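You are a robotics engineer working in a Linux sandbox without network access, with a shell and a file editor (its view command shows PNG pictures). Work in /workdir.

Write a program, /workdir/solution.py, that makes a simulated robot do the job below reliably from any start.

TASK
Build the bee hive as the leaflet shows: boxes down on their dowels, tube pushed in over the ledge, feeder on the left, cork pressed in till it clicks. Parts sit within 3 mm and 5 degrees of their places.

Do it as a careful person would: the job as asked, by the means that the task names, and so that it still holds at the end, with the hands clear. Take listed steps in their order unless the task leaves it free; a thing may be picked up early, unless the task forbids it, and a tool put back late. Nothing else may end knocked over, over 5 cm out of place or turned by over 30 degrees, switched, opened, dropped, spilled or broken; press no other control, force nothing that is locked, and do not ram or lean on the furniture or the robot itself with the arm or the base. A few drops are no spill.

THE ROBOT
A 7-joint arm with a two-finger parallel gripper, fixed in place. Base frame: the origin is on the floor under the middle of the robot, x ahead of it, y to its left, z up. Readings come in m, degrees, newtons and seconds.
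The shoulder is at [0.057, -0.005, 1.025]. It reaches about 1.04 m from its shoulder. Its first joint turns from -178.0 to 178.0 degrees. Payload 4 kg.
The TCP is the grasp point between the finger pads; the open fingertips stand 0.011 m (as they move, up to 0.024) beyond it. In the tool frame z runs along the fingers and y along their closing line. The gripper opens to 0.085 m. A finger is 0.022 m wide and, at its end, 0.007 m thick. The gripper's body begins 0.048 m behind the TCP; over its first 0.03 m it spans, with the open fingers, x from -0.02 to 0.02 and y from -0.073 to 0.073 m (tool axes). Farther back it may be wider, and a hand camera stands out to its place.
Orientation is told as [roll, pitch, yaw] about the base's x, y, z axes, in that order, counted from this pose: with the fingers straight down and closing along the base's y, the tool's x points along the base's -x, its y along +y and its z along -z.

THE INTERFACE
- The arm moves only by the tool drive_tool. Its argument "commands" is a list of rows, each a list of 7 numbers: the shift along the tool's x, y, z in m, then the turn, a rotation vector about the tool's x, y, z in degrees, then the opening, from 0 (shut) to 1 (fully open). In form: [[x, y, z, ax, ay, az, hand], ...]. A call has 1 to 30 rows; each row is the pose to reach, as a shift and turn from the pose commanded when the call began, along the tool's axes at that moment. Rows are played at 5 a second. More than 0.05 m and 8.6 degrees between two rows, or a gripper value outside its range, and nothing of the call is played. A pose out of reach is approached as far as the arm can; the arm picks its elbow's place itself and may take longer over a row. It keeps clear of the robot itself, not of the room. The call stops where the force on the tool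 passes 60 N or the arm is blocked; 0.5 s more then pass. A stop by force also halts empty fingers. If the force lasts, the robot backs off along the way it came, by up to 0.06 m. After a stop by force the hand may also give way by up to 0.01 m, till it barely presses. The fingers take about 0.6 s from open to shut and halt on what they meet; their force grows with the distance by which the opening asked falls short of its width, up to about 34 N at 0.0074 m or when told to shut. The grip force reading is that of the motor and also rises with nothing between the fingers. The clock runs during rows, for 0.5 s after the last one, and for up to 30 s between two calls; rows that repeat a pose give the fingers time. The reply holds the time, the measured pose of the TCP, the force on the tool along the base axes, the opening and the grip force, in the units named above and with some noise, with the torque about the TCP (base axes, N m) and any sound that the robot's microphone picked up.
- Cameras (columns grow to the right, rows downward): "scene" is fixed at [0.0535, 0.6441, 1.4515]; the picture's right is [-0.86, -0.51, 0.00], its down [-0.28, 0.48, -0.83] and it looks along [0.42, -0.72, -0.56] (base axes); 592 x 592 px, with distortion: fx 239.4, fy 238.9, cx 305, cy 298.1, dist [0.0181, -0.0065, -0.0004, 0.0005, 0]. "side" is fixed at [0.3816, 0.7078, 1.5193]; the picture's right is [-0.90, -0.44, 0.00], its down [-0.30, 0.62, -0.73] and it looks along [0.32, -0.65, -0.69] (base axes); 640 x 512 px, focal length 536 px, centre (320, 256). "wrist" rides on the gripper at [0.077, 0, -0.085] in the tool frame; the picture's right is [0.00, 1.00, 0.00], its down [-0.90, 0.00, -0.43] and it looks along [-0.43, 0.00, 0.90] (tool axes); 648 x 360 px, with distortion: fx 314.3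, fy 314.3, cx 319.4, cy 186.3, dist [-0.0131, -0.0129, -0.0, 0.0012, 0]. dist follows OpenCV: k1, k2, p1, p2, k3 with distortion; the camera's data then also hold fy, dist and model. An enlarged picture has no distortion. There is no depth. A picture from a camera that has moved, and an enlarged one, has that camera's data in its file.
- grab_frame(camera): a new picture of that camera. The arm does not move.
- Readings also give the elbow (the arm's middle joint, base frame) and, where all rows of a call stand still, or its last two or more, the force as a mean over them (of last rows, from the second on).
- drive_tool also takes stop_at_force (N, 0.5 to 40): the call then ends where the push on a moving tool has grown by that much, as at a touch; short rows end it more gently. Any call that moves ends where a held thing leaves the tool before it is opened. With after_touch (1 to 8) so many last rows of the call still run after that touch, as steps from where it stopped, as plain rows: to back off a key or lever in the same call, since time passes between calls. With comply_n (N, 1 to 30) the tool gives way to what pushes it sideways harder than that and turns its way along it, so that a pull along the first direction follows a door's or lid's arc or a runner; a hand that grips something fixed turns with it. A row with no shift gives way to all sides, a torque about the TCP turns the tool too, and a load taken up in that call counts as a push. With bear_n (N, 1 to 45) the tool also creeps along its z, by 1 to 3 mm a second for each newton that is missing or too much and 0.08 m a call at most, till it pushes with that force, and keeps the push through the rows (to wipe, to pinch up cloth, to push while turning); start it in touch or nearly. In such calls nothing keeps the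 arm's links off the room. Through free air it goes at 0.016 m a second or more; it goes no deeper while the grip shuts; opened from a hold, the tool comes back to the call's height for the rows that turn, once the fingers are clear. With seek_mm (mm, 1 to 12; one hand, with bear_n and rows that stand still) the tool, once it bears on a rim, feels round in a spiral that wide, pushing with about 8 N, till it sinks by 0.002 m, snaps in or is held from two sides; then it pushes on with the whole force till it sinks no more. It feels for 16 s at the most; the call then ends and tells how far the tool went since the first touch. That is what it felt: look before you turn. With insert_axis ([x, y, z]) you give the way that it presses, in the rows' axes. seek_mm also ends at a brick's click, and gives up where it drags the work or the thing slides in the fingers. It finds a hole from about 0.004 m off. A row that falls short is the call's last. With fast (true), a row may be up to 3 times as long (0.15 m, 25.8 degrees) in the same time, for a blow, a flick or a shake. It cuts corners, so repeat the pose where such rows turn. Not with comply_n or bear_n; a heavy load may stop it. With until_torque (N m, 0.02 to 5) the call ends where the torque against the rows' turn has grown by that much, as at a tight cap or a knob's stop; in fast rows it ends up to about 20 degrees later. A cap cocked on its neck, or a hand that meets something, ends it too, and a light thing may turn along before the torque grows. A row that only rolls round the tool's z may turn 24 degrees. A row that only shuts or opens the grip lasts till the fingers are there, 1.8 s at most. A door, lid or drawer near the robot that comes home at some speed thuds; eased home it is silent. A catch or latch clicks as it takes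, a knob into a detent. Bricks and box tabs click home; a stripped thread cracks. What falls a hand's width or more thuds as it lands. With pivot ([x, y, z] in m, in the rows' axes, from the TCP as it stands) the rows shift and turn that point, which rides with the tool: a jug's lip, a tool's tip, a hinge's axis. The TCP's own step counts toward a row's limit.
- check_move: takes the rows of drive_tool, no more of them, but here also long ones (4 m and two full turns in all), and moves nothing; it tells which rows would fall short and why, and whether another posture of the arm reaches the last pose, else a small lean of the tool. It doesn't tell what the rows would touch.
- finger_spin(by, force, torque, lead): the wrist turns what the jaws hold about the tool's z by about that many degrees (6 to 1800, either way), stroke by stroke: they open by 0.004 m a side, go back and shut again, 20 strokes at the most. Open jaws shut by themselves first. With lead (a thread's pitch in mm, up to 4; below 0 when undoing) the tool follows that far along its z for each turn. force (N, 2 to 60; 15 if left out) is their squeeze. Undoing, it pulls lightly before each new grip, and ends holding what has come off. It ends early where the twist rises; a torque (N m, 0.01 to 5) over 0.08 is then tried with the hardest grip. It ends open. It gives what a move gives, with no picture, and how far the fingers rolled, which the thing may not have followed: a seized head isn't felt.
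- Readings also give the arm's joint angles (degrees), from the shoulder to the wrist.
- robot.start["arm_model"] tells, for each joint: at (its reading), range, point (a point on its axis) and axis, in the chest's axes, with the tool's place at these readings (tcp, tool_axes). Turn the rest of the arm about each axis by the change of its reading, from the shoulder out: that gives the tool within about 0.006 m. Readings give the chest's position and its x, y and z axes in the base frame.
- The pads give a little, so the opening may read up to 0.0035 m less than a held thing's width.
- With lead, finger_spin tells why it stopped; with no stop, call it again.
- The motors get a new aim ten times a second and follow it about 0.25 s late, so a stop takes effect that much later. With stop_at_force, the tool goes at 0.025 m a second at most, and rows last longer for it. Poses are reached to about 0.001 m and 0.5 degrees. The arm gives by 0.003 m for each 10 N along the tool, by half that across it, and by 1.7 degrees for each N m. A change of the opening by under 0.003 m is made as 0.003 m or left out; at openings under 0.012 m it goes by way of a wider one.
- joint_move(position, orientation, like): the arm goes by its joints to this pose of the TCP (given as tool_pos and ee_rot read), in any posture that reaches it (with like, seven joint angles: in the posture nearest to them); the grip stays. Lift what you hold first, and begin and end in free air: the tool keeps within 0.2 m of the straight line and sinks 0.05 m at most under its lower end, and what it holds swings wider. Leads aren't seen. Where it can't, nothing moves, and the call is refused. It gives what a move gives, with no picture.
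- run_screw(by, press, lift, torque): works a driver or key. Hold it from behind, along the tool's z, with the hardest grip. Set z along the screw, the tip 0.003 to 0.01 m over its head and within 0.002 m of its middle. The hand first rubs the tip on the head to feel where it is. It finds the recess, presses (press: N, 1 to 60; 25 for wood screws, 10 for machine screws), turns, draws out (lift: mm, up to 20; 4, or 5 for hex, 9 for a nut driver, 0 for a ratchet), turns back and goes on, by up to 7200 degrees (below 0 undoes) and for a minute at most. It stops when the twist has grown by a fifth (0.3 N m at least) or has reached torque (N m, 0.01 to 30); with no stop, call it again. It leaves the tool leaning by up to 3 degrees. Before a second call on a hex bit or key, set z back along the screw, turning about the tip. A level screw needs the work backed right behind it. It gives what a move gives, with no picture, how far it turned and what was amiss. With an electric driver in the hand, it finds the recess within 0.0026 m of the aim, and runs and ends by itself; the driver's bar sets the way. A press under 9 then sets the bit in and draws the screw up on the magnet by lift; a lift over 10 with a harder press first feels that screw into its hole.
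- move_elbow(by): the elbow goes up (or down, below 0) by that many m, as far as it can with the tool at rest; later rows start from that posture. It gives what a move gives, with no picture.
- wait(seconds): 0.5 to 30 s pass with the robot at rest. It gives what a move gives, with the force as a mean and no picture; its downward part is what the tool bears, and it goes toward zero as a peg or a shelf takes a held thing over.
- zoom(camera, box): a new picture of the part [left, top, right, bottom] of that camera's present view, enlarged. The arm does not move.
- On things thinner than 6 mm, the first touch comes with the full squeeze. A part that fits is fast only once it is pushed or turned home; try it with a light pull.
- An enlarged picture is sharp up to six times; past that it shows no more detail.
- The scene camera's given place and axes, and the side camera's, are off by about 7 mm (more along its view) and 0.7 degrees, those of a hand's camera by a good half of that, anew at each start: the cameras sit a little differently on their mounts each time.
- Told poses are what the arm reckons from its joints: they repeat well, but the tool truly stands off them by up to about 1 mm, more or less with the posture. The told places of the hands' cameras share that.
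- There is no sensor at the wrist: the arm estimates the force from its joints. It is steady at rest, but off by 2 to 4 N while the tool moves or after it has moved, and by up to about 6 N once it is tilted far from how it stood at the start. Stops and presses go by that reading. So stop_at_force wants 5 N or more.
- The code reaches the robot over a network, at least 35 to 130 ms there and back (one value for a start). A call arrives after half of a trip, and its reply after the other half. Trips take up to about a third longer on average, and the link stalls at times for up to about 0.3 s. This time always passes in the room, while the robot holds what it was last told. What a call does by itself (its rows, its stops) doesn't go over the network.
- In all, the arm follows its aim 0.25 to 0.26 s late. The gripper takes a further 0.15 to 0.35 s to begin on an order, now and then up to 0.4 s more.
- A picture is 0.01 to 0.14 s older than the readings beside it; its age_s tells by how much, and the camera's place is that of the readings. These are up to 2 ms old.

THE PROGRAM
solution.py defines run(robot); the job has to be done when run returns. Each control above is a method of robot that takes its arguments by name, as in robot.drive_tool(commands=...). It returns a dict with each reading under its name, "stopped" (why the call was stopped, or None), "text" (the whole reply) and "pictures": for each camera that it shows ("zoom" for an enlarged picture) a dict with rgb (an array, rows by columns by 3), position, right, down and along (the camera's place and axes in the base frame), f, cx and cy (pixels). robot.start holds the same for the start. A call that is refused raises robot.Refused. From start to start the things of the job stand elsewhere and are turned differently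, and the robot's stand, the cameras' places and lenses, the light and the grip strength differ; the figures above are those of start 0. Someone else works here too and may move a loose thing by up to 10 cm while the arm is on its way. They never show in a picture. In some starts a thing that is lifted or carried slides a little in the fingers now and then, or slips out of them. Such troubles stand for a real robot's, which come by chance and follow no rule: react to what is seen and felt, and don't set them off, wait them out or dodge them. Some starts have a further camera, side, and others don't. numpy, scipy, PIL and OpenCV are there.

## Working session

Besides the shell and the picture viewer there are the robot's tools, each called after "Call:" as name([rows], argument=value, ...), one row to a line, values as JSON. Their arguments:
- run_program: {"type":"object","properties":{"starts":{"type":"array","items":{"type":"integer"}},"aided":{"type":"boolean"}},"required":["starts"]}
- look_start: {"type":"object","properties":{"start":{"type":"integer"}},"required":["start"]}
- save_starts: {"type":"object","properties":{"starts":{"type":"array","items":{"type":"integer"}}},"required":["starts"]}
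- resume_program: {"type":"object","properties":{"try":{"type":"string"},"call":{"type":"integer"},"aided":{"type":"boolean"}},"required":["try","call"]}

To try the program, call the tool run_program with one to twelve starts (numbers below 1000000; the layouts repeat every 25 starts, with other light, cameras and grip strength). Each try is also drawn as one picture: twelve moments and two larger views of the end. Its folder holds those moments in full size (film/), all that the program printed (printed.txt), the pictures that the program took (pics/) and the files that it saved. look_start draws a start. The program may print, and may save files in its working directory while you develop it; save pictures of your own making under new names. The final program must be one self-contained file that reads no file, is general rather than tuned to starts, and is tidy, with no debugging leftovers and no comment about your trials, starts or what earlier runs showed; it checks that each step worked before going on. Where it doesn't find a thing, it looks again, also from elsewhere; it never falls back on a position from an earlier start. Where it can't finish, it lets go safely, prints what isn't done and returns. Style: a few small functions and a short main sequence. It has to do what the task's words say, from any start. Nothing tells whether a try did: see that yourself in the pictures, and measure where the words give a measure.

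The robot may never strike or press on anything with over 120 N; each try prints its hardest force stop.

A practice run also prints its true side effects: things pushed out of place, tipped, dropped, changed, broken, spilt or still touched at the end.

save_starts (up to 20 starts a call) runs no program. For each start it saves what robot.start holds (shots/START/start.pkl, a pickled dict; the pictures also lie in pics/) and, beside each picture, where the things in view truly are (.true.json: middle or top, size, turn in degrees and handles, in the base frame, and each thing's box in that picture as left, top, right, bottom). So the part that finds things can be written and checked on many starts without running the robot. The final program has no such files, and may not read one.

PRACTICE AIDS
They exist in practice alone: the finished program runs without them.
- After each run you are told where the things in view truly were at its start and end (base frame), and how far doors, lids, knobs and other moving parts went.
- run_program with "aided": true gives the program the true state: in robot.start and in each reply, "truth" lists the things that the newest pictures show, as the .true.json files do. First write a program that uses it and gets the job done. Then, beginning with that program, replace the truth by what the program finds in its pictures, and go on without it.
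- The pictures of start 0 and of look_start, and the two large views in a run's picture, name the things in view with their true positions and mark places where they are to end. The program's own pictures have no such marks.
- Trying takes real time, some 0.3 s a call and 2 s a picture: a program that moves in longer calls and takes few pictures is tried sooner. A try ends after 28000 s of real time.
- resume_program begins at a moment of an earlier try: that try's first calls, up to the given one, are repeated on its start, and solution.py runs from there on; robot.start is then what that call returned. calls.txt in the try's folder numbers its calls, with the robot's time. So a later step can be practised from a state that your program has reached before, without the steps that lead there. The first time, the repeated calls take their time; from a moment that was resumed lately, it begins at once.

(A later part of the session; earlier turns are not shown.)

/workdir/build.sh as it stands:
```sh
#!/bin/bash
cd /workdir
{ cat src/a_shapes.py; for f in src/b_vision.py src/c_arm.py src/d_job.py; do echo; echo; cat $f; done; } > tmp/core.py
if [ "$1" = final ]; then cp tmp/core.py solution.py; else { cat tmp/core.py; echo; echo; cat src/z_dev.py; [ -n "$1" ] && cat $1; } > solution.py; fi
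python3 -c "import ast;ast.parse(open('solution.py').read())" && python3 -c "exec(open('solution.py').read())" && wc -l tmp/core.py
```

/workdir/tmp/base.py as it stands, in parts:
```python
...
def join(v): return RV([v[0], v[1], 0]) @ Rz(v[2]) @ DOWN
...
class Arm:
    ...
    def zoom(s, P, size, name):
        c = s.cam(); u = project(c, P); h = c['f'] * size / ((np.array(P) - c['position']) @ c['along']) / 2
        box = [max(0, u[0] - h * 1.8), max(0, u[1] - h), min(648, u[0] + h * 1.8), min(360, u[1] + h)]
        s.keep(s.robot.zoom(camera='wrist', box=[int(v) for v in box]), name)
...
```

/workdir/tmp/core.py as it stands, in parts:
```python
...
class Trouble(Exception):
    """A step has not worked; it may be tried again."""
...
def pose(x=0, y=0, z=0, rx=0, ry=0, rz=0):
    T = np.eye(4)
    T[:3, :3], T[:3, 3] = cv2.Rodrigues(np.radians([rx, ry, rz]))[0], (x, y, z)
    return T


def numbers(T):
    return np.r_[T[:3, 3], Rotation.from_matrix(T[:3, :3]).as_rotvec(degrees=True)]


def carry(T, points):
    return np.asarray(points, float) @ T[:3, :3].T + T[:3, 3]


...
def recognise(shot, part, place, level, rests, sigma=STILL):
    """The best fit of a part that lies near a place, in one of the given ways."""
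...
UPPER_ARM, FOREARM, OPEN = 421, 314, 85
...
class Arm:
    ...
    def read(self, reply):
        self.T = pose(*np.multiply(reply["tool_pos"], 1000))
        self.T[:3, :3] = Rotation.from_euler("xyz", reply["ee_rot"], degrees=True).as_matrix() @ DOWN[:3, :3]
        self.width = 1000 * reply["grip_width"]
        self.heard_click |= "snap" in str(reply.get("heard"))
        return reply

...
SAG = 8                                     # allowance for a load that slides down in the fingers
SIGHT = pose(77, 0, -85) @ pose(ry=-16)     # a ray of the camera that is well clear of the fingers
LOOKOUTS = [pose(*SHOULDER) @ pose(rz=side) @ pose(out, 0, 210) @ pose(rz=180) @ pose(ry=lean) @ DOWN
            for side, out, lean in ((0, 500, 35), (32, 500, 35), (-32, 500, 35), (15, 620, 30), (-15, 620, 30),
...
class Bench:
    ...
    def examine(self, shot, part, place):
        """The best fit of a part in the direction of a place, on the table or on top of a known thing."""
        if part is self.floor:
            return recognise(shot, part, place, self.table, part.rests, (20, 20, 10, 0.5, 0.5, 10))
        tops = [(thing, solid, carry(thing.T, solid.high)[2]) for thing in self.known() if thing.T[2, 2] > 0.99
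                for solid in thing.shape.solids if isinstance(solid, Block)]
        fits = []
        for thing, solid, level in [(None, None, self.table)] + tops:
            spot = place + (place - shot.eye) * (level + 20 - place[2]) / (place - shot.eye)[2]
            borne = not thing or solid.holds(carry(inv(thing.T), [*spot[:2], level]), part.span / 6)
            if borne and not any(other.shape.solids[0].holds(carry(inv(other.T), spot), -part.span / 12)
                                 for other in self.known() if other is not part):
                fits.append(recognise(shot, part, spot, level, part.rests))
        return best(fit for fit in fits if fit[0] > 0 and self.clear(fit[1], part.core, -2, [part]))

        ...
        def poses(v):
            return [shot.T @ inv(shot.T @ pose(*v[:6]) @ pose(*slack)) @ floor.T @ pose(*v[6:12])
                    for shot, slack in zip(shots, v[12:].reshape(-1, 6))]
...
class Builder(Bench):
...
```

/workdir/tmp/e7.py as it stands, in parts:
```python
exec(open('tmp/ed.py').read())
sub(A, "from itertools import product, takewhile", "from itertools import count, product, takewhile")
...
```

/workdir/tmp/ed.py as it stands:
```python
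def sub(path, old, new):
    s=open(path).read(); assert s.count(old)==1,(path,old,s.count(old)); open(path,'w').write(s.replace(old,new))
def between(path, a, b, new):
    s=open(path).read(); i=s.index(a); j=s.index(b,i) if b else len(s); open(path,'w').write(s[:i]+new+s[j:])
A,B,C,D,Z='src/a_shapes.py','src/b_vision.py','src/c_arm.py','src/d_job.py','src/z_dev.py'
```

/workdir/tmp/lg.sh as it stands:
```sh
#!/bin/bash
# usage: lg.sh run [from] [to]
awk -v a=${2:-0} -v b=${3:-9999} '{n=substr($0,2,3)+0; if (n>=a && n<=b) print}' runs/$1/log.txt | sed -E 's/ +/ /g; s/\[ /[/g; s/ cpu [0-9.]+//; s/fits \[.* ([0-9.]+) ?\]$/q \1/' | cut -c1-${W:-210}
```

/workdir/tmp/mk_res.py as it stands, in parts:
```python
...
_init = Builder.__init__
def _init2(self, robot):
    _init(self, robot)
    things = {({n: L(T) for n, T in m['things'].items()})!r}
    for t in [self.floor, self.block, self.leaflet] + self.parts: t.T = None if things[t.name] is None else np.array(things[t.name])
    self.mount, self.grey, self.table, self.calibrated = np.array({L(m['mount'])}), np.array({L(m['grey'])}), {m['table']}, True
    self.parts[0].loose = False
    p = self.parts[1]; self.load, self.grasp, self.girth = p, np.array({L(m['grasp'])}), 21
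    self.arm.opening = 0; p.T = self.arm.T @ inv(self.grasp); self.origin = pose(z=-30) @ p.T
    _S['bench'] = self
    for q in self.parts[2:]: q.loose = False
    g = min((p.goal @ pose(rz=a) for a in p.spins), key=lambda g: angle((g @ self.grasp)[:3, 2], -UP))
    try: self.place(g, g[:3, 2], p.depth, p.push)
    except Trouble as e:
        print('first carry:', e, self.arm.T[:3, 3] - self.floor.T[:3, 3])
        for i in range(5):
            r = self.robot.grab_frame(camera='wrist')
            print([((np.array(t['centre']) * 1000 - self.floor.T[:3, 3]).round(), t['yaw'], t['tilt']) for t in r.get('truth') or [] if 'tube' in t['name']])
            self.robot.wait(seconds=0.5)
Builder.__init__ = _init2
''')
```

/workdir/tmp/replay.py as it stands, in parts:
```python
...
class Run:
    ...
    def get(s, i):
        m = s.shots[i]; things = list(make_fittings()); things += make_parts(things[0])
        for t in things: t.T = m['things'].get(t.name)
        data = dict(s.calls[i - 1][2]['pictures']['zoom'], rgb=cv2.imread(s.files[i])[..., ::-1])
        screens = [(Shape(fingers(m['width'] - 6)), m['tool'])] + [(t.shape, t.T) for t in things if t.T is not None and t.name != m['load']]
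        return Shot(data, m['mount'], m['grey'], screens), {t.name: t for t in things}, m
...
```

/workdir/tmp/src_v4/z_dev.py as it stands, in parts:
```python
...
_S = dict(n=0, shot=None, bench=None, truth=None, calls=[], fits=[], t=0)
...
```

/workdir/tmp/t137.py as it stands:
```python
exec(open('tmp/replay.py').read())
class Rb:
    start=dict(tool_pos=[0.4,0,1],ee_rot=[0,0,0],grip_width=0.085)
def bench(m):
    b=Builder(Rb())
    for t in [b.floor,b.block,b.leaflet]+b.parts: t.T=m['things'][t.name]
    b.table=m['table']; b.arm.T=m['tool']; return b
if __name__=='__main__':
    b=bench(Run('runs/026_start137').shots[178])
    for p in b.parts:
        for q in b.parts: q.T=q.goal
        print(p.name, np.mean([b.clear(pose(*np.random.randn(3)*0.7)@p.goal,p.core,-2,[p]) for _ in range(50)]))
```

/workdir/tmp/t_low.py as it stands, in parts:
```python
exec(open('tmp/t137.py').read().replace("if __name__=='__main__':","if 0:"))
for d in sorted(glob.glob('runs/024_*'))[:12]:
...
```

Call:
resume_program(try="022_start106", call=80, aided=true)

```text
start 106: the program ran to its end; ended at 175 s after 3 calls; force stops 0; side effects: none; picture: runs/036_start106/film.png
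truly, at the start (base frame, m): blue nest box middle [0.473, 0.229, 0.77], turned -77.0 degrees; green brood box middle [0.697, 0.232, 0.77], turned -87.0 degrees; yellow honey box middle [0.484, -0.163, 0.763], turned 102.0 degrees; yellow honey box middle [0.715, -0.125, 0.763], turned -16.0 degrees; red hive lid middle [0.633, -0.374, 0.759], turned 156.0 degrees; syrup feeder middle [0.504, 0.503, 0.77], turned -176.0 degrees; bamboo entrance tube middle [0.524, 0.423, 0.75], turned -97.0 degrees; cork middle [0.464, 0.39, 0.755], turned -101.0 degrees
truly, at the end (base frame, m): blue nest box middle [0.57, 0.04, 0.8], turned -90.0 degrees; green brood box middle [0.697, 0.232, 0.77], turned -87.0 degrees; yellow honey box middle [0.484, -0.163, 0.763], turned 102.0 degrees; yellow honey box middle [0.715, -0.125, 0.763], turned -16.0 degrees; red hive lid middle [0.633, -0.374, 0.759], turned 156.0 degrees; syrup feeder middle [0.504, 0.503, 0.77], turned -176.0 degrees; bamboo entrance tube middle [0.459, 0.138, 0.751], turned -95.0 degrees; cork middle [0.464, 0.39, 0.755], turned -101.0 degrees; feeder block middle [0.62, 0.38, 0.751], turned -90.0 degrees
first carry: the arm stopped short (stopped in row 17: the held thing left the tool; the commanded pose is now the measured one) [-121.73   86.17   17.31]
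(robot))
         ~~~~^^^^^^^^^^^^^^^
  File "solution.py", line 1086, in run
    builder = Builder(robot)
  File "solution.py", line 1200, in _init2
    r = self.robot.grab_frame(camera='wrist')
  File "solution.py", line 1133, in call
    _log('   ', name, {k: v for k, v in kw.items() if k != 'commands'}, 'pos', r['tool_pos'], 'F', r['wrist_force'], 'M', r['ft_torque'], 'w', r['grip_width'], 'STOP' if r.get('stopped') else '', ' | '.join(odd).replace('the force on the tool changed by as much as was asked; the commanded pose now lies on the row\'s line, as far along', 'touch'))
                                                                               ~^^^^^^^^^^^^
KeyError: 'tool_pos'

built 7 calls 3 time 175.2 cpu 3
```

```bash
cd /workdir && cp tmp/final_v4.py solution.py
```

```text
(no output)
```

```bash
cd /workdir && python3 - <<'EOF'
s=open('tmp/mk_res.py').read()
s=s.replace("    _init(self, robot)\n","    _init(self, robot)\n    robot.start = dict(robot.start, pictures=robot._r.grab_frame(camera='wrist')['pictures'])\n")
s=s.replace("r = self.robot.grab_frame","r = self.robot._r.grab_frame").replace("range(5)","range(2)")
open('tmp/mk_res.py','w').write(s)
EOF
python3 tmp/mk_res.py 033_start213 && ./build.sh tmp/res.py
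```

```text
1101 tmp/core.py
```

Call:
resume_program(try="030_start213", call=95, aided=true)

```text
start 213: the program ran to its end; ended at 254 s after 17 calls; force stops 0; side effects: none; picture: runs/037_start213/film.png
truly, at the start (base frame, m): blue nest box middle [0.489, 0.13, 0.77], turned -87.0 degrees; green brood box middle [0.683, 0.122, 0.77], turned 79.0 degrees; yellow honey box middle [0.509, -0.269, 0.763], turned -28.0 degrees; yellow honey box middle [0.77, -0.19, 0.763], turned -83.0 degrees; red hive lid middle [0.625, -0.492, 0.759], turned -121.0 degrees; syrup feeder middle [0.559, 0.389, 0.77], turned 96.0 degrees; bamboo entrance tube middle [0.449, 0.291, 0.75], turned -72.0 degrees; cork middle [0.512, 0.299, 0.755], turned -155.0 degrees; feeder block middle [0.62, 0.28, 0.751], turned -90.0 degrees
truly, at the end (base frame, m): blue nest box middle [0.571, -0.061, 0.8], turned -90.0 degrees; green brood box middle [0.683, 0.122, 0.77], turned 79.0 degrees; yellow honey box middle [0.509, -0.269, 0.763], turned -28.0 degrees; yellow honey box middle [0.77, -0.19, 0.763], turned -83.0 degrees; red hive lid middle [0.625, -0.492, 0.759], turned -121.0 degrees; syrup feeder middle [0.559, 0.389, 0.77], turned 96.0 degrees; bamboo entrance tube middle [0.5, -0.061, 0.795], turned -89.0 degrees; cork middle [0.512, 0.299, 0.755], turned -155.0 degrees
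Not done: the cork's click
built 8 calls 16 time 253.9 cpu 4
```

```bash
cd /workdir && python3 tmp/mk_res.py 033_start201 && ./build.sh tmp/res.py
```

```text
1101 tmp/core.py
```

Call:
resume_program(try="028_start201", call=82, aided=true)

```text
start 201: the program ran to its end; ended at 220 s after 17 calls; force stops 0; side effects: none; picture: runs/038_start201/film.png
truly, at the start (base frame, m): blue nest box middle [0.628, 0.206, 0.77], turned 92.0 degrees; green brood box middle [0.861, 0.221, 0.77], turned -136.0 degrees; yellow honey box middle [0.631, -0.13, 0.763], turned 2.0 degrees; yellow honey box middle [0.876, -0.119, 0.763], turned -12.0 degrees; red hive lid middle [0.649, -0.344, 0.759], turned 175.0 degrees; syrup feeder middle [0.607, 0.47, 0.77], turned 48.0 degrees; bamboo entrance tube middle [0.633, 0.396, 0.75], turned -71.0 degrees; cork middle [0.701, 0.343, 0.755], turned -133.0 degrees
truly, at the end (base frame, m): blue nest box middle [0.721, 0.04, 0.8], turned -90.0 degrees; green brood box middle [0.861, 0.221, 0.77], turned -136.0 degrees; yellow honey box middle [0.631, -0.13, 0.763], turned 2.0 degrees; yellow honey box middle [0.876, -0.119, 0.763], turned -12.0 degrees; red hive lid middle [0.649, -0.344, 0.759], turned 175.0 degrees; syrup feeder middle [0.607, 0.47, 0.77], turned 48.0 degrees; bamboo entrance tube middle [0.65, 0.04, 0.795], turned -89.0 degrees; cork middle [0.701, 0.343, 0.755], turned -133.0 degrees
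Not done: the cork's click
built 8 calls 16 time 220.0 cpu 4
```

```bash
cd /workdir && python3 tmp/mk_res.py 033_start106 && ./build.sh tmp/res.py
```

```text
1101 tmp/core.py
```

Call:
resume_program(try="022_start106", call=80, aided=true)

```text
start 106: the program ran to its end; ended at 201 s after 17 calls; force stops 0; side effects: none; picture: runs/039_start106/film.png
truly, at the start (base frame, m): blue nest box middle [0.473, 0.229, 0.77], turned -77.0 degrees; green brood box middle [0.697, 0.232, 0.77], turned -87.0 degrees; yellow honey box middle [0.484, -0.163, 0.763], turned 102.0 degrees; yellow honey box middle [0.715, -0.125, 0.763], turned -16.0 degrees; red hive lid middle [0.633, -0.374, 0.759], turned 156.0 degrees; syrup feeder middle [0.504, 0.503, 0.77], turned -176.0 degrees; bamboo entrance tube middle [0.524, 0.423, 0.75], turned -97.0 degrees; cork middle [0.464, 0.39, 0.755], turned -101.0 degrees
truly, at the end (base frame, m): blue nest box middle [0.571, 0.04, 0.8], turned -90.0 degrees; green brood box middle [0.697, 0.232, 0.77], turned -87.0 degrees; yellow honey box middle [0.484, -0.163, 0.763], turned 102.0 degrees; yellow honey box middle [0.715, -0.125, 0.763], turned -16.0 degrees; red hive lid middle [0.633, -0.374, 0.759], turned 156.0 degrees; syrup feeder middle [0.504, 0.503, 0.77], turned -176.0 degrees; bamboo entrance tube middle [0.5, 0.04, 0.795], turned -89.0 degrees; cork middle [0.464, 0.39, 0.755], turned -101.0 degrees
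Not done: the cork's click
built 8 calls 16 time 200.7 cpu 5
```

```bash
cd /workdir && cp tmp/final_v4.py solution.py
```

```text
(no output)
```

```bash
cd /workdir && tail -n 4 runs/034_start213/calls.txt runs/035_start201/calls.txt runs/036_start106/calls.txt; python3 - <<'EOF'
s=open('tmp/mk_res.py').read()
i=s.index("    g = min("); j=s.index("Builder.__init__ = _init2")
open('tmp/mk_rec.py','w').write(s[:i]+s[j:])
EOF
python3 tmp/mk_rec.py 033_start213 && ./build.sh tmp/res.py
```

```text
==> runs/034_start213/calls.txt <==
95 217.4 s drive_tool
96 225.9 s drive_tool
97 231.6 s drive_tool
98 231.7 s grab_frame

==> runs/035_start201/calls.txt <==
82 182.7 s drive_tool
83 191.1 s drive_tool
84 197.1 s drive_tool
85 198.3 s drive_tool

==> runs/036_start106/calls.txt <==
80 161.9 s drive_tool
81 171.5 s drive_tool
82 175.2 s drive_tool
83 175.3 s grab_frame
1101 tmp/core.py
```

Call:
resume_program(try="034_start213", call=97, aided=true)

```text
start 213: the program ran to its end; ended at 852 s after 290 calls; force stops 0; side effects: none; picture: runs/040_start213/film.png
truly, at the start (base frame, m): blue nest box middle [0.489, 0.13, 0.77], turned -87.0 degrees; green brood box middle [0.683, 0.122, 0.77], turned 79.0 degrees; yellow honey box middle [0.509, -0.269, 0.763], turned -28.0 degrees; yellow honey box middle [0.77, -0.19, 0.763], turned -83.0 degrees; red hive lid middle [0.625, -0.492, 0.759], turned -121.0 degrees; syrup feeder middle [0.559, 0.389, 0.77], turned 96.0 degrees; bamboo entrance tube middle [0.449, 0.291, 0.75], turned -72.0 degrees; cork middle [0.512, 0.299, 0.755], turned -155.0 degrees; feeder block middle [0.62, 0.28, 0.751], turned -90.0 degrees
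truly, at the end (base frame, m): blue nest box middle [0.57, -0.06, 0.8], turned -90.0 degrees; green brood box middle [0.683, 0.122, 0.77], turned 79.0 degrees; yellow honey box middle [0.509, -0.269, 0.763], turned -28.0 degrees; yellow honey box middle [0.77, -0.19, 0.763], turned -83.0 degrees; red hive lid middle [0.625, -0.492, 0.759], turned -121.0 degrees; syrup feeder middle [0.559, 0.389, 0.77], turned 96.0 degrees; bamboo entrance tube middle [0.439, -0.065, 0.764], turned -77.0 degrees; cork middle [0.512, 0.299, 0.755], turned -155.0 degrees
entrance tube: it is not where it was
entrance tube: it is not where it was
entrance tube: it is not where it was
entrance tube: it is not where it was
entrance tube: it is not where it was
entrance tube: it is not where it was
entrance tube: it is not where it was
entrance tube: it is not where it was
Not done: entrance tube, the cork's click
built 7 calls 289 time 851.7 cpu 409
```

```bash
cd /workdir && python3 tmp/mk_rec.py 033_start201 && ./build.sh tmp/res.py
```

```text
1101 tmp/core.py
```

Call:
resume_program(try="035_start201", call=85, aided=true)

```text
start 201: the program ran to its end; ended at 266 s after 39 calls; force stops 0; side effects: none; picture: runs/041_start201/film.png
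truly, at the start (base frame, m): blue nest box middle [0.628, 0.206, 0.77], turned 92.0 degrees; green brood box middle [0.861, 0.221, 0.77], turned -136.0 degrees; yellow honey box middle [0.631, -0.13, 0.763], turned 2.0 degrees; yellow honey box middle [0.876, -0.119, 0.763], turned -12.0 degrees; red hive lid middle [0.649, -0.344, 0.759], turned 175.0 degrees; syrup feeder middle [0.607, 0.47, 0.77], turned 48.0 degrees; bamboo entrance tube middle [0.633, 0.396, 0.75], turned -71.0 degrees; cork middle [0.701, 0.343, 0.755], turned -133.0 degrees
truly, at the end (base frame, m): blue nest box middle [0.721, 0.04, 0.8], turned -90.0 degrees; green brood box middle [0.861, 0.221, 0.77], turned -136.0 degrees; yellow honey box middle [0.631, -0.13, 0.763], turned 2.0 degrees; yellow honey box middle [0.876, -0.119, 0.763], turned -12.0 degrees; red hive lid middle [0.649, -0.344, 0.759], turned 175.0 degrees; syrup feeder middle [0.607, 0.47, 0.77], turned 48.0 degrees; bamboo entrance tube middle [0.65, 0.04, 0.795], turned -74.0 degrees; cork middle [0.701, 0.343, 0.755], turned -133.0 degrees
Not done: the cork's click
built 8 calls 38 time 266.1 cpu 13
```

```bash
cd /workdir && python3 tmp/mk_rec.py 033_start106 && ./build.sh tmp/res.py
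```

```text
1101 tmp/core.py
```

Call:
resume_program(try="036_start106", call=82, aided=true)

```text
start 106: the program ran to its end; ended at 263 s after 50 calls; force stops 0; side effects: none; picture: runs/042_start106/film.png
truly, at the start (base frame, m): blue nest box middle [0.473, 0.229, 0.77], turned -77.0 degrees; green brood box middle [0.697, 0.232, 0.77], turned -87.0 degrees; yellow honey box middle [0.484, -0.163, 0.763], turned 102.0 degrees; yellow honey box middle [0.715, -0.125, 0.763], turned -16.0 degrees; red hive lid middle [0.633, -0.374, 0.759], turned 156.0 degrees; syrup feeder middle [0.504, 0.503, 0.77], turned -176.0 degrees; bamboo entrance tube middle [0.524, 0.423, 0.75], turned -97.0 degrees; cork middle [0.464, 0.39, 0.755], turned -101.0 degrees
truly, at the end (base frame, m): blue nest box middle [0.571, 0.04, 0.8], turned -90.0 degrees; green brood box middle [0.697, 0.232, 0.77], turned -87.0 degrees; yellow honey box middle [0.484, -0.163, 0.763], turned 102.0 degrees; yellow honey box middle [0.715, -0.125, 0.763], turned -16.0 degrees; red hive lid middle [0.633, -0.374, 0.759], turned 156.0 degrees; syrup feeder middle [0.504, 0.503, 0.77], turned -176.0 degrees; bamboo entrance tube middle [0.5, 0.04, 0.795], turned -73.0 degrees; cork middle [0.464, 0.39, 0.755], turned -101.0 degrees
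Not done: the cork's click
built 8 calls 49 time 262.9 cpu 11
```

```bash
cd /workdir && cp tmp/final_v4.py solution.py; for r in 040_start213 041_start201 042_start106; do echo == $r; tmp/lg.sh $r | head -60; done
```

```text
== 040_start213
[3 238] drive_tool {'stop_at_force': 8} pos [0.4452, -0.0606, 0.7939] F [-0.2, 2.1, 0.4] M [-0.15, 0.09, 0.01] w 0.0208 STOP stopped in row 11: touch as the tool got
[10 248] recognise entrance tube [447. -59.] level 739 0.52
[10 248] recognise entrance tube [454. -60.] level 749 0.74
[10 248] recognise entrance tube [466. -62.] level 768 0.58
[10 248] recognise entrance tube [500. -67.] level 818 0.37
[10 248] locate TROUBLE it is not where it was q 0.75
[14 257] recognise entrance tube [440. -67.] level 739 0.78
[14 257] recognise entrance tube [442. -66.] level 749 0.77
[15 257] recognise entrance tube [845. 596.] level 739 0.47
[16 257] recognise entrance tube [854. 641.] level 739 0.45
[17 257] recognise entrance tube [491. 602.] level 739 0.48
[18 257] recognise entrance tube [494. -64.] level 739 0.47
[18 257] recognise entrance tube [498. -61.] level 769 0.46
[18 257] recognise entrance tube [496. -63.] level 749 0.33
[18 257] recognise entrance tube [498. -61.] level 768 0.46
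[18 257] recognise entrance tube [505. -56.] level 818 0.49
[19 257] recognise entrance tube [607. -529.] level 739 0.29
[19 257] recognise entrance tube [606. -511.] level 759 0.48
[19 257] recognise entrance tube [605. -495.] level 777 0.36
[20 257] recognise entrance tube [645. -476.] level 739 0.42
[20 257] recognise entrance tube [643. -460.] level 759 0.62
[24 281] recognise entrance tube [803. 707.] level 739 0.51
[25 281] recognise entrance tube [536. 623.] level 739 0.46
[26 281] recognise entrance tube [449. -73.] level 739 0.46
[26 281] recognise entrance tube [450. -67.] level 749 0.66
[27 281] recognise entrance tube [845. 614.] level 739 0.35
[28 281] recognise entrance tube [644. 626.] level 739 0.28
[29 281] recognise entrance tube [515. 848.] level 739 0.29
[30 281] recognise entrance tube [499. -82.] level 739 0.26
[30 281] recognise entrance tube [499. -64.] level 769 0.32
[30 281] recognise entrance tube [499. -76.] level 749 0.52
[30 281] recognise entrance tube [499. -64.] level 768 0.31
[30 281] recognise entrance tube [498. -34.] level 818 0.32
[31 281] recognise entrance tube [607. -531.] level 739 0.00
[31 281] recognise entrance tube [603. -503.] level 759 0.00
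[31 281] recognise entrance tube [600. -479.] level 777 0.00
[32 281] recognise entrance tube [647. -482.] level 739 0.00
[32 281] recognise entrance tube [642. -457.] level 759 0.00
[36 305] recognise entrance tube [1019. 5.] level 739 0.33
[37 305] recognise entrance tube [437. -64.] level 739 0.56
[37 305] recognise entrance tube [438. -68.] level 749 0.65
[38 305] recognise entrance tube [353. -850.] level 739 0.34
[39 305] recognise entrance tube [392. -712.] level 739 0.32
[40 305] recognise entrance tube [499. -47.] level 739 0.83
[40 305] recognise entrance tube [499. -59.] level 769 0.78
[40 305] recognise entrance tube [499. -51.] level 749 0.81
[40 305] recognise entrance tube [499. -58.] level 768 0.80
[40 305] recognise entrance tube [498. -77.] level 818 0.54
[41 305] recognise entrance tube [607. -528.] level 739 0.65
[41 305] recognise entrance tube [603. -519.] level 759 0.35
[42 305] recognise entrance tube [647. -469.] level 739 0.80
[42 305] recognise entrance tube [642. -462.] level 759 0.39
[46 330] recognise entrance tube [452. -70.] level 739 0.00
[46 330] recognise entrance tube [456. -66.] level 749 0.37
[46 330] recognise entrance tube [463. -58.] level 768 0.40
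[47 330] recognise entrance tube [509. 749.] level 739 0.29
[48 330] recognise entrance tube [818. 578.] level 739 0.27
[49 330] recognise entrance tube [725. 575.] level 739 0.17
[50 330] recognise entrance tube [671. 575.] level 739 0.16
[51 330] recognise entrance tube [626. 575.] level 739 0.30
== 041_start201
[3 205] drive_tool {'stop_at_force': 8} pos [0.598, 0.042, 0.7965] F [0.7, -0.1, 1.5] M [0.06, 0.12, 0.05] w 0.0208 STOP stopped in row 12: touch as the tool got
[10 214] recognise entrance tube [602. 41.] level 742 0.79
[10 214] recognise entrance tube [608. 41.] level 752 0.80
[10 214] recognise entrance tube [618. 42.] level 771 0.53
[10 214] recognise entrance tube [645. 45.] level 821 0.32
[13 221] recognise entrance tube [581. 31.] level 742 0.76
[13 221] recognise entrance tube [588. 32.] level 752 0.66
[13 221] recognise entrance tube [602. 33.] level 771 0.42
[13 221] locate entrance tube at [602.66 25.91 762.83 -134.15 13.72 107.5 ] off goal [-33.91 -15.95 71.82 19.47 -17.3 -177.29] err [-1.18 0.13 1.18] yawerr -45.0 tilt 78 q 0.91
[14 221] check_neighbours [] fits []
[14 221] plan entrance tube final True grasp 10 w21 pick 1.4 [561. 35. 769. -2. -12. 168.] place 9.6 [634. 42. 812. -0. -0. 179.] fits []
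[23 240] pick width 20.8 q 0.91
[26 244] check_hold change [0.27 -0.71 -0.66 0. 0.07 0.06] off goal [0.65 0.38 37.26 -0.22 0.05 179.87] w 20.8 err [-0.59 1.28 1.26] yawerr -33.4 tilt 75 q 0.94
[28 246] check_hold change [0.17 -0.4 0.67 0. 0.03 0.06] off goal [-0.69 0.1 31.59 -0.36 -0.14 -179.73] w 20.8 err [-0.92 0.96 1.1 ] yawerr -114.4 tilt 75 q 0.87
[29 252] drive_tool {'stop_at_force': 14} pos [0.6353, 0.0411, 0.8124] F [-2.3, 1.2, 1.4] M [-0.26, -0.07, 0.03] w 0.0208 STOP stopped in row 25: touch as the tool got
[36 262] locate entrance tube at [675. 40.86 796.22 -0.71 -90.07 -0.35] off goal [-0.5 -0.21 -0.34 0.05 -0.05 0. ] err [-1. 1.17 1.18] yawerr 92.0 tilt 77 q 0.73
== 042_start106
[3 185] drive_tool {'stop_at_force': 8} pos [0.446, 0.0402, 0.794] F [-1.6, -0.7, 2.0] M [-0.04, -0.12, 0.02] w 0.0207 STOP stopped in row 13: touch as the tool got
[10 194] recognise entrance tube [449. 39.] level 741 0.60
[10 194] recognise entrance tube [456. 40.] level 751 0.62
[10 194] recognise entrance tube [469. 41.] level 770 0.45
[10 194] recognise entrance tube [503. 44.] level 820 0.48
[13 201] recognise entrance tube [420. 31.] level 741 0.86
[13 201] locate entrance tube at [439.05 28.86 751.8 -125.25 4.33 125.28] off goal [-44.68 -11.17 85.24 -0.01 5.95 179.59] err [-0.89 -0.34 0.8 ] yawerr -180.0 tilt 73 q 0.89
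[14 201] check_neighbours [] fits []
[14 201] plan entrance tube final True grasp 10 w21 pick 0.0 [399. 32. 768. 0. 0. 176.] place 9.6 [484. 40. 812. -0. 0. 180.] fits []
[23 218] pick width 20.7 q 0.93
[26 223] check_hold change [-0.54 -0.24 0.53 0. 0.02 0.09] off goal [-0.91 0.36 39.01 -0.09 -0.2 -179.81] w 20.7 err [-1.66 0.63 1.51] yawerr -99.7 tilt 74 q 0.96
[28 225] check_hold change [-0.13 -0.07 -0.42 0. -0. 0.04] off goal [0.58 0.42 30.61 -0.06 0.26 179.49] w 20.7 err [-1.27 0.69 0.96] yawerr 86.5 tilt 75 q 0.9
[29 231] drive_tool {'stop_at_force': 14} pos [0.4853, 0.0401, 0.8127] F [-0.9, 0.4, 0.7] M [-0.28, 0.14, -0.02] w 0.0207 STOP stopped in row 26: touch as the tool got
[36 241] locate entrance tube at [522.85 39.4 795.34 -129.06 0.82 125.32] off goal [-1.03 -0.63 1.49 -2.69 0.45 179.97] err [-3.13 -0.4 -0.42] yawerr -27.2 tilt 77 q 0.91
[41 252] drive_tool {'stop_at_force': 14} pos [0.4627, 0.0397, 0.8123] F [-1.5, -0.1, 0.1] M [-0.1, 0.02, -0.01] w 0.0 STOP stopped in row 17: touch as the tool got
[47 259] locate entrance tube at [524.04 39.49 796.32 -0.41 -89.98 0.07] off goal [-0.05 -0.54 0.3 -0.05 -0.01 0. ] err [-1.96 -0.42 1.33] yawerr 69.4 tilt 77 q 0.64
```

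```bash
cd /workdir && ls runs/040_start213/*.jpg | grep -E "inspect|face" | tr '\n' ' '; tmp/lg.sh 040_start213 | grep -B5 TROUBLE | cut -c1-110 | head -70; python3 - <<'EOF'
import cv2,glob,numpy as np
fs=sorted(glob.glob('/workdir/runs/040_start213/v*_face.jpg'))[:4]+['/workdir/runs/040_start213/v014_identify.jpg','/workdir/runs/040_start213/v040_identify.jpg']
ims=[cv2.resize(cv2.imread(f),(648,360)) for f in fs]
cv2.imwrite('/workdir/tmp/a.png',np.vstack([np.hstack(ims[i:i+2]) for i in range(0,6,2)]))
print(fs)
EOF
```

```text
runs/040_start213/v010_face.jpg runs/040_start213/v102_face.jpg runs/040_start213/v153_face.jpg runs/040_start213/v193_face.jpg runs/040_start213/v221_face.jpg runs/040_start213/v239_face.jpg runs/040_start213/v246_face.jpg runs/040_start213/v285_face.jpg [3 238] drive_tool {'stop_at_force': 8} pos [0.4452, -0.0606, 0.7939] F [-0.2, 2.1, 0.4] M [-0.15, 0.09, 0.01]
[10 248] recognise entrance tube [447. -59.] level 739 0.52
[10 248] recognise entrance tube [454. -60.] level 749 0.74
[10 248] recognise entrance tube [466. -62.] level 768 0.58
[10 248] recognise entrance tube [500. -67.] level 818 0.37
[10 248] locate TROUBLE it is not where it was q 0.75
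--
[92 417] recognise entrance tube [595. -468.] level 777 0.00
[93 417] recognise entrance tube [649. -487.] level 739 0.00
[93 417] recognise entrance tube [641. -455.] level 759 0.00
[98 441] recognise entrance tube [752. -715.] level 739 0.77
[102 450] recognise entrance tube [766. -711.] level 739 0.33
[102 450] locate TROUBLE it is not where it was q 1.
--
[146 530] recognise entrance tube [644. -458.] level 759 0.52
[150 553] recognise entrance tube [434. -67.] level 739 0.62
[150 553] recognise entrance tube [438. -69.] level 749 0.74
[153 561] recognise entrance tube [438. -66.] level 739 0.56
[153 561] recognise entrance tube [442. -61.] level 749 0.57
[153 561] locate TROUBLE it is not where it was q 0.9
--
[186 614] recognise entrance tube [644. -458.] level 759 0.52
[190 638] recognise entrance tube [434. -67.] level 739 0.69
[190 638] recognise entrance tube [438. -69.] level 749 0.73
[193 646] recognise entrance tube [438. -65.] level 739 0.55
[193 646] recognise entrance tube [440. -72.] level 749 0.49
[193 646] locate TROUBLE it is not where it was q 0.94
--
[218 700] recognise entrance tube [441. -66.] level 749 0.75
[221 708] recognise entrance tube [438. -66.] level 739 0.68
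[221 708] recognise entrance tube [445. -67.] level 749 0.59
[221 708] recognise entrance tube [457. -69.] level 768 0.46
[221 708] recognise entrance tube [491. -75.] level 818 0.28
[221 708] locate TROUBLE it is not where it was q 0.95
--
[236 741] recognise entrance tube [438. -69.] level 749 0.78
[239 749] recognise entrance tube [438. -66.] level 739 0.68
[239 749] recognise entrance tube [445. -67.] level 749 0.59
[239 749] recognise entrance tube [457. -69.] level 768 0.48
[239 749] recognise entrance tube [491. -75.] level 818 0.35
[239 749] locate TROUBLE it is not where it was q 0.91
[243 760] recognise entrance tube [434. -67.] level 739 0.65
[243 760] recognise entrance tube [438. -69.] level 749 0.76
[246 768] recognise entrance tube [438. -66.] level 739 0.44
[246 768] recognise entrance tube [442. -61.] level 749 0.53
[246 768] locate TROUBLE it is not where it was q 0.76
--
[275 812] recognise entrance tube [595. -468.] level 777 0.00
[276 812] recognise entrance tube [649. -487.] level 739 0.00
[276 812] recognise entrance tube [641. -455.] level 759 0.00
[281 834] recognise entrance tube [752. -715.] level 739 0.74
[285 841] recognise entrance tube [749. -729.] level 739 0.23
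[285 841] locate TROUBLE it is not where it was q 1.
['/workdir/runs/040_start213/v010_face.jpg', '/workdir/runs/040_start213/v102_face.jpg', '/workdir/runs/040_start213/v153_face.jpg', '/workdir/runs/040_start213/v193_face.jpg', '/workdir/runs/040_start213/v014_identify.jpg', '/workdir/runs/040_start213/v040_identify.jpg']
```

View /workdir/tmp/a.png

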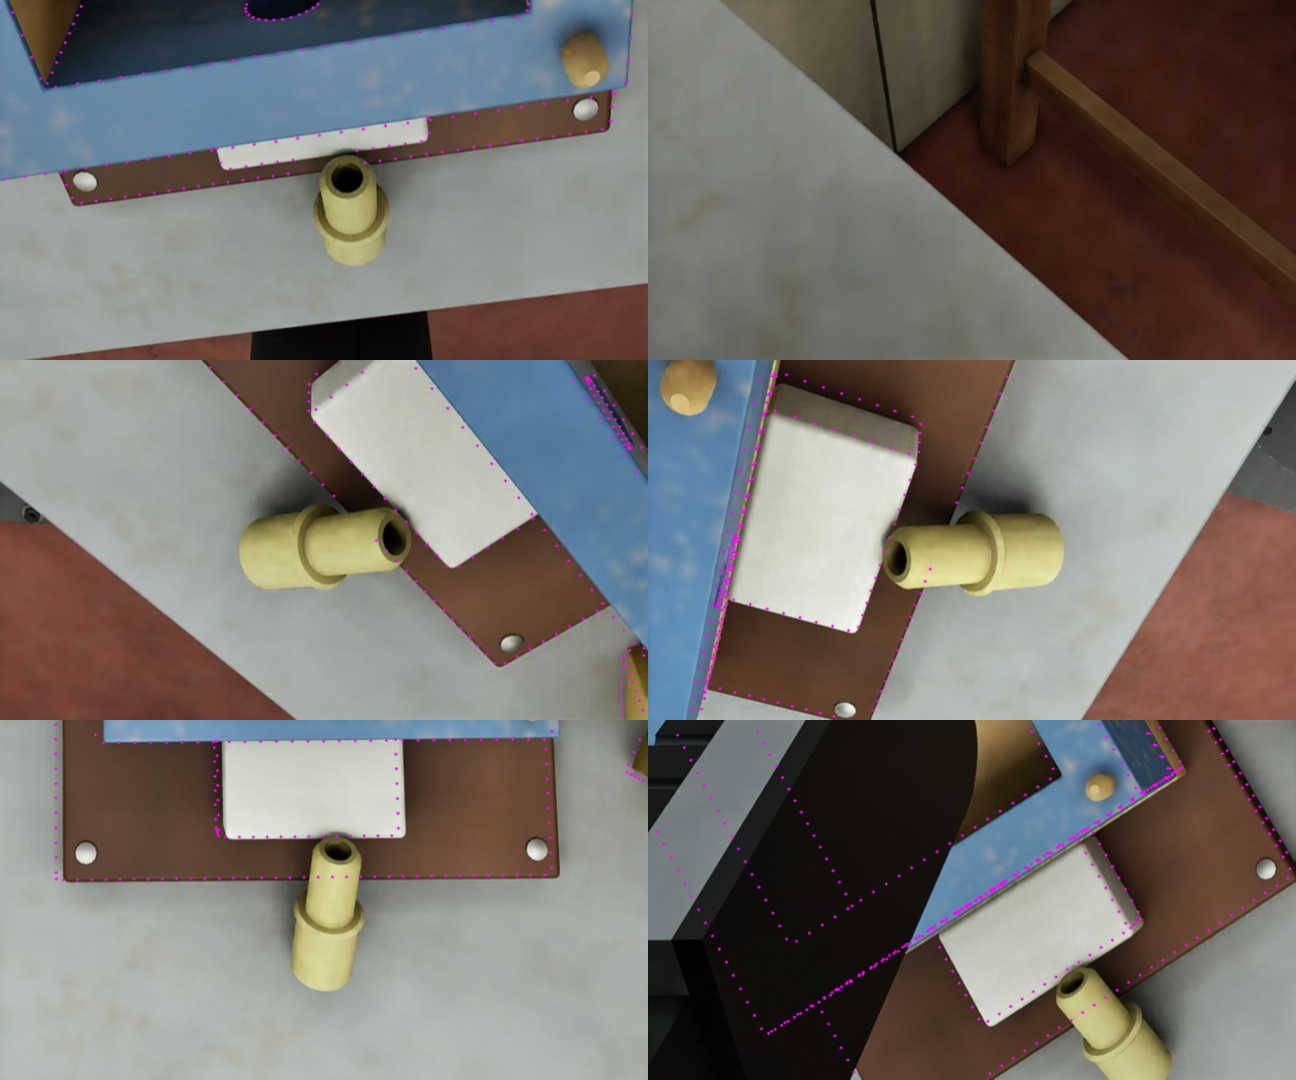

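```bash
cd /workdir && cat > tmp/t_lean.py <<'EOF'
exec(open('tmp/t137.py').read().replace("if __name__=='__main__':","if 0:"))
import os
r=Run('runs/040_start213')
print(len(r.files), sorted(r.shots)[:20])
for k,place in ((10,(447,-59)),(14,(440,-67)),(26,(449,-73)),(37,(437,-64)),(150,(434,-67)),(153,(438,-66)),(193,(438,-65)),(221,(438,-66))):
    shot,things,m=r.get(k); b=bench(m); p=b.parts[1]; p.T=None
    shot.screens=[s for s in shot.screens if s[0] is not things['entrance tube'].shape]
    out=[]
    for extra in ((),(65,115,135),(60,120)):
        p.rests=tuple(p.rests[:3])+tuple(pose(ry=a) for a in extra)
        t=time.time(); q,T=b.examine(shot,p,np.r_[place,b.table+20]); t=time.time()-t
        out.append('%.2f %s ax %s %.1fs'%(q,None if T is None else (carry(T,p.shape.middle)-[439,-65,764]).round(),None if T is None else T[:3,2].round(2),t))
    print(k,' | '.join(out))
EOF
python3 tmp/t_lean.py
```

```text
200 [10, 13, 14, 15, 16, 17, 18, 19, 20, 23, 24, 25, 26, 27, 28, 29, 30, 31, 32, 35]
10 0.58 [29. -3. 15.] ax [ 0.99 -0.14 -0.  ] 5.0s | 0.65 [ 0. -2. -5.] ax [-0.89  0.15 -0.42] 13.5s | 0.77 [-1.  0. -3.] ax [-0.86  0.06 -0.5 ] 9.5s
14 0.00 None ax None 2.6s | 0.83 [-2. -3. -4.] ax [-0.84  0.06 -0.55] 7.3s | 0.84 [-1. -3. -3.] ax [-0.86  0.07 -0.5 ] 5.1s
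26 0.66 [-0. 10. 11.] ax [0.   0.02 1.  ] 1.4s | 0.66 [-0. 10. 11.] ax [0.   0.02 1.  ] 3.8s | 0.66 [-0. 10. 11.] ax [0.   0.02 1.  ] 2.9s
37 0.65 [-4.  0. -5.] ax [-0.98 -0.18  0.  ] 2.9s | 0.84 [-3. -2.  2.] ax [-0.82  0.06 -0.56] 7.5s | 0.85 [-3. -3.  4.] ax [-0.82  0.06 -0.57] 5.3s
150 0.74 [-1. -1. -4.] ax [-1.   -0.05  0.  ] 2.5s | 0.84 [-7. -1. -4.] ax [-0.91  0.03 -0.42] 6.6s | 0.88 [-5. -1. -3.] ax [-0.86  0.05 -0.5 ] 4.4s
153 0.00 None ax None 2.6s | 0.83 [-1. -0. -2.] ax [-0.83  0.07 -0.55] 7.6s | 0.84 [-0.  1.  1.] ax [-0.82  0.05 -0.56] 5.2s
193 0.48 [-1.  2. -5.] ax [0.96 0.28 0.  ] 3.0s | 0.83 [-1.  0. -1.] ax [-0.82  0.06 -0.56] 8.5s | 0.83 [-1.  0. -0.] ax [-0.82  0.06 -0.56] 5.9s
221 0.45 [19. -5. 15.] ax [ 0.98 -0.21  0.  ] 6.7s | 0.68 [ 1.  1. -4.] ax [-0.91  0.04 -0.42] 16.3s | 0.80 [-2.  1. -2.] ax [-0.83  0.06 -0.56] 11.1s
```

```bash
cd /workdir && cat > tmp/e8.py <<'EOF'
exec(open('tmp/ed.py').read())
sub(D, '''SIGHT = pose(77, 0, -85) @ pose(ry=-16)     # a ray of the camera that is well clear of the fingers
''', '''LEANING = (pose(ry=60), pose(ry=120))       # ways in which a plug may lean on an edge after a mishap
SIGHT = pose(77, 0, -85) @ pose(ry=-16)     # a ray of the camera that is well clear of the fingers
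''')
sub(D, '''        fits = []
        for thing, solid, level in''', '''        fits, rests = [], part.rests + (LEANING if self.setbacks and part.shape.turned else ())
        for thing, solid, level in''')
sub(D, "fits.append(recognise(shot, part, spot, level, part.rests))", "fits.append(recognise(shot, part, spot, level, rests))")
EOF
python3 tmp/e8.py && cat > tmp/sab3.py <<'EOF'

# ---- practice only: lose the tube in motion near the hive; stop once it is in
_rng = np.random.default_rng()
_follow = Arm.follow
_AT = [_rng.uniform(5, 150)]
def _follow2(self, poses, **o):
    b = _S['bench']
    if b is not None and b.load is b.parts[1] and not o and _AT:
        p = b.load
        for i, T in enumerate(poses):
            d = carry(T @ inv(b.grasp), p.shape.middle) - b.floor.T[:3, 3]
            if abs(d[1]) < _AT[0]:
                _AT.pop()
                k = max(i - 1, 0); ps = list(poses[:k + 5]); ps += [ps[-1]] * (k + 5 - len(ps)); 
                if len(ps) > 30: _follow(self, ps[:10]); ps = ps[10:]; k -= 10
                steps = [numbers(inv(self.T) @ T) for T in ps]
                rows = [[*(s[:3] / 1000).tolist(), *s[3:].tolist(), (26 / OPEN if k <= j < k + 3 else 0)] for j, s in enumerate(steps)]
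                self.read(self.robot.drive_tool(commands=rows))
                self.read(self.robot.wait(seconds=2))
                r = self.robot.zoom(camera='wrist', box=[0, 0, 648, 360])
                print('DROP at', d.round(), 'w %.1f ->' % self.width, [((np.array(t['centre']) * 1000 - b.floor.T[:3, 3]).round(), t['yaw']) for t in r.get('truth') or [] if 'tube' in t['name']])
                raise Trouble('dropped on purpose')
    return _follow(self, poses, **o)
Arm.follow = _follow2
_adv = Builder.advance
def _adv2(self, part):
    _adv(self, part)
    if not self.parts[1].loose:
        for q in self.parts: q.loose = False
Builder.advance = _adv2
EOF
./build.sh tmp/sab3.py
```

```text
1102 tmp/core.py
```

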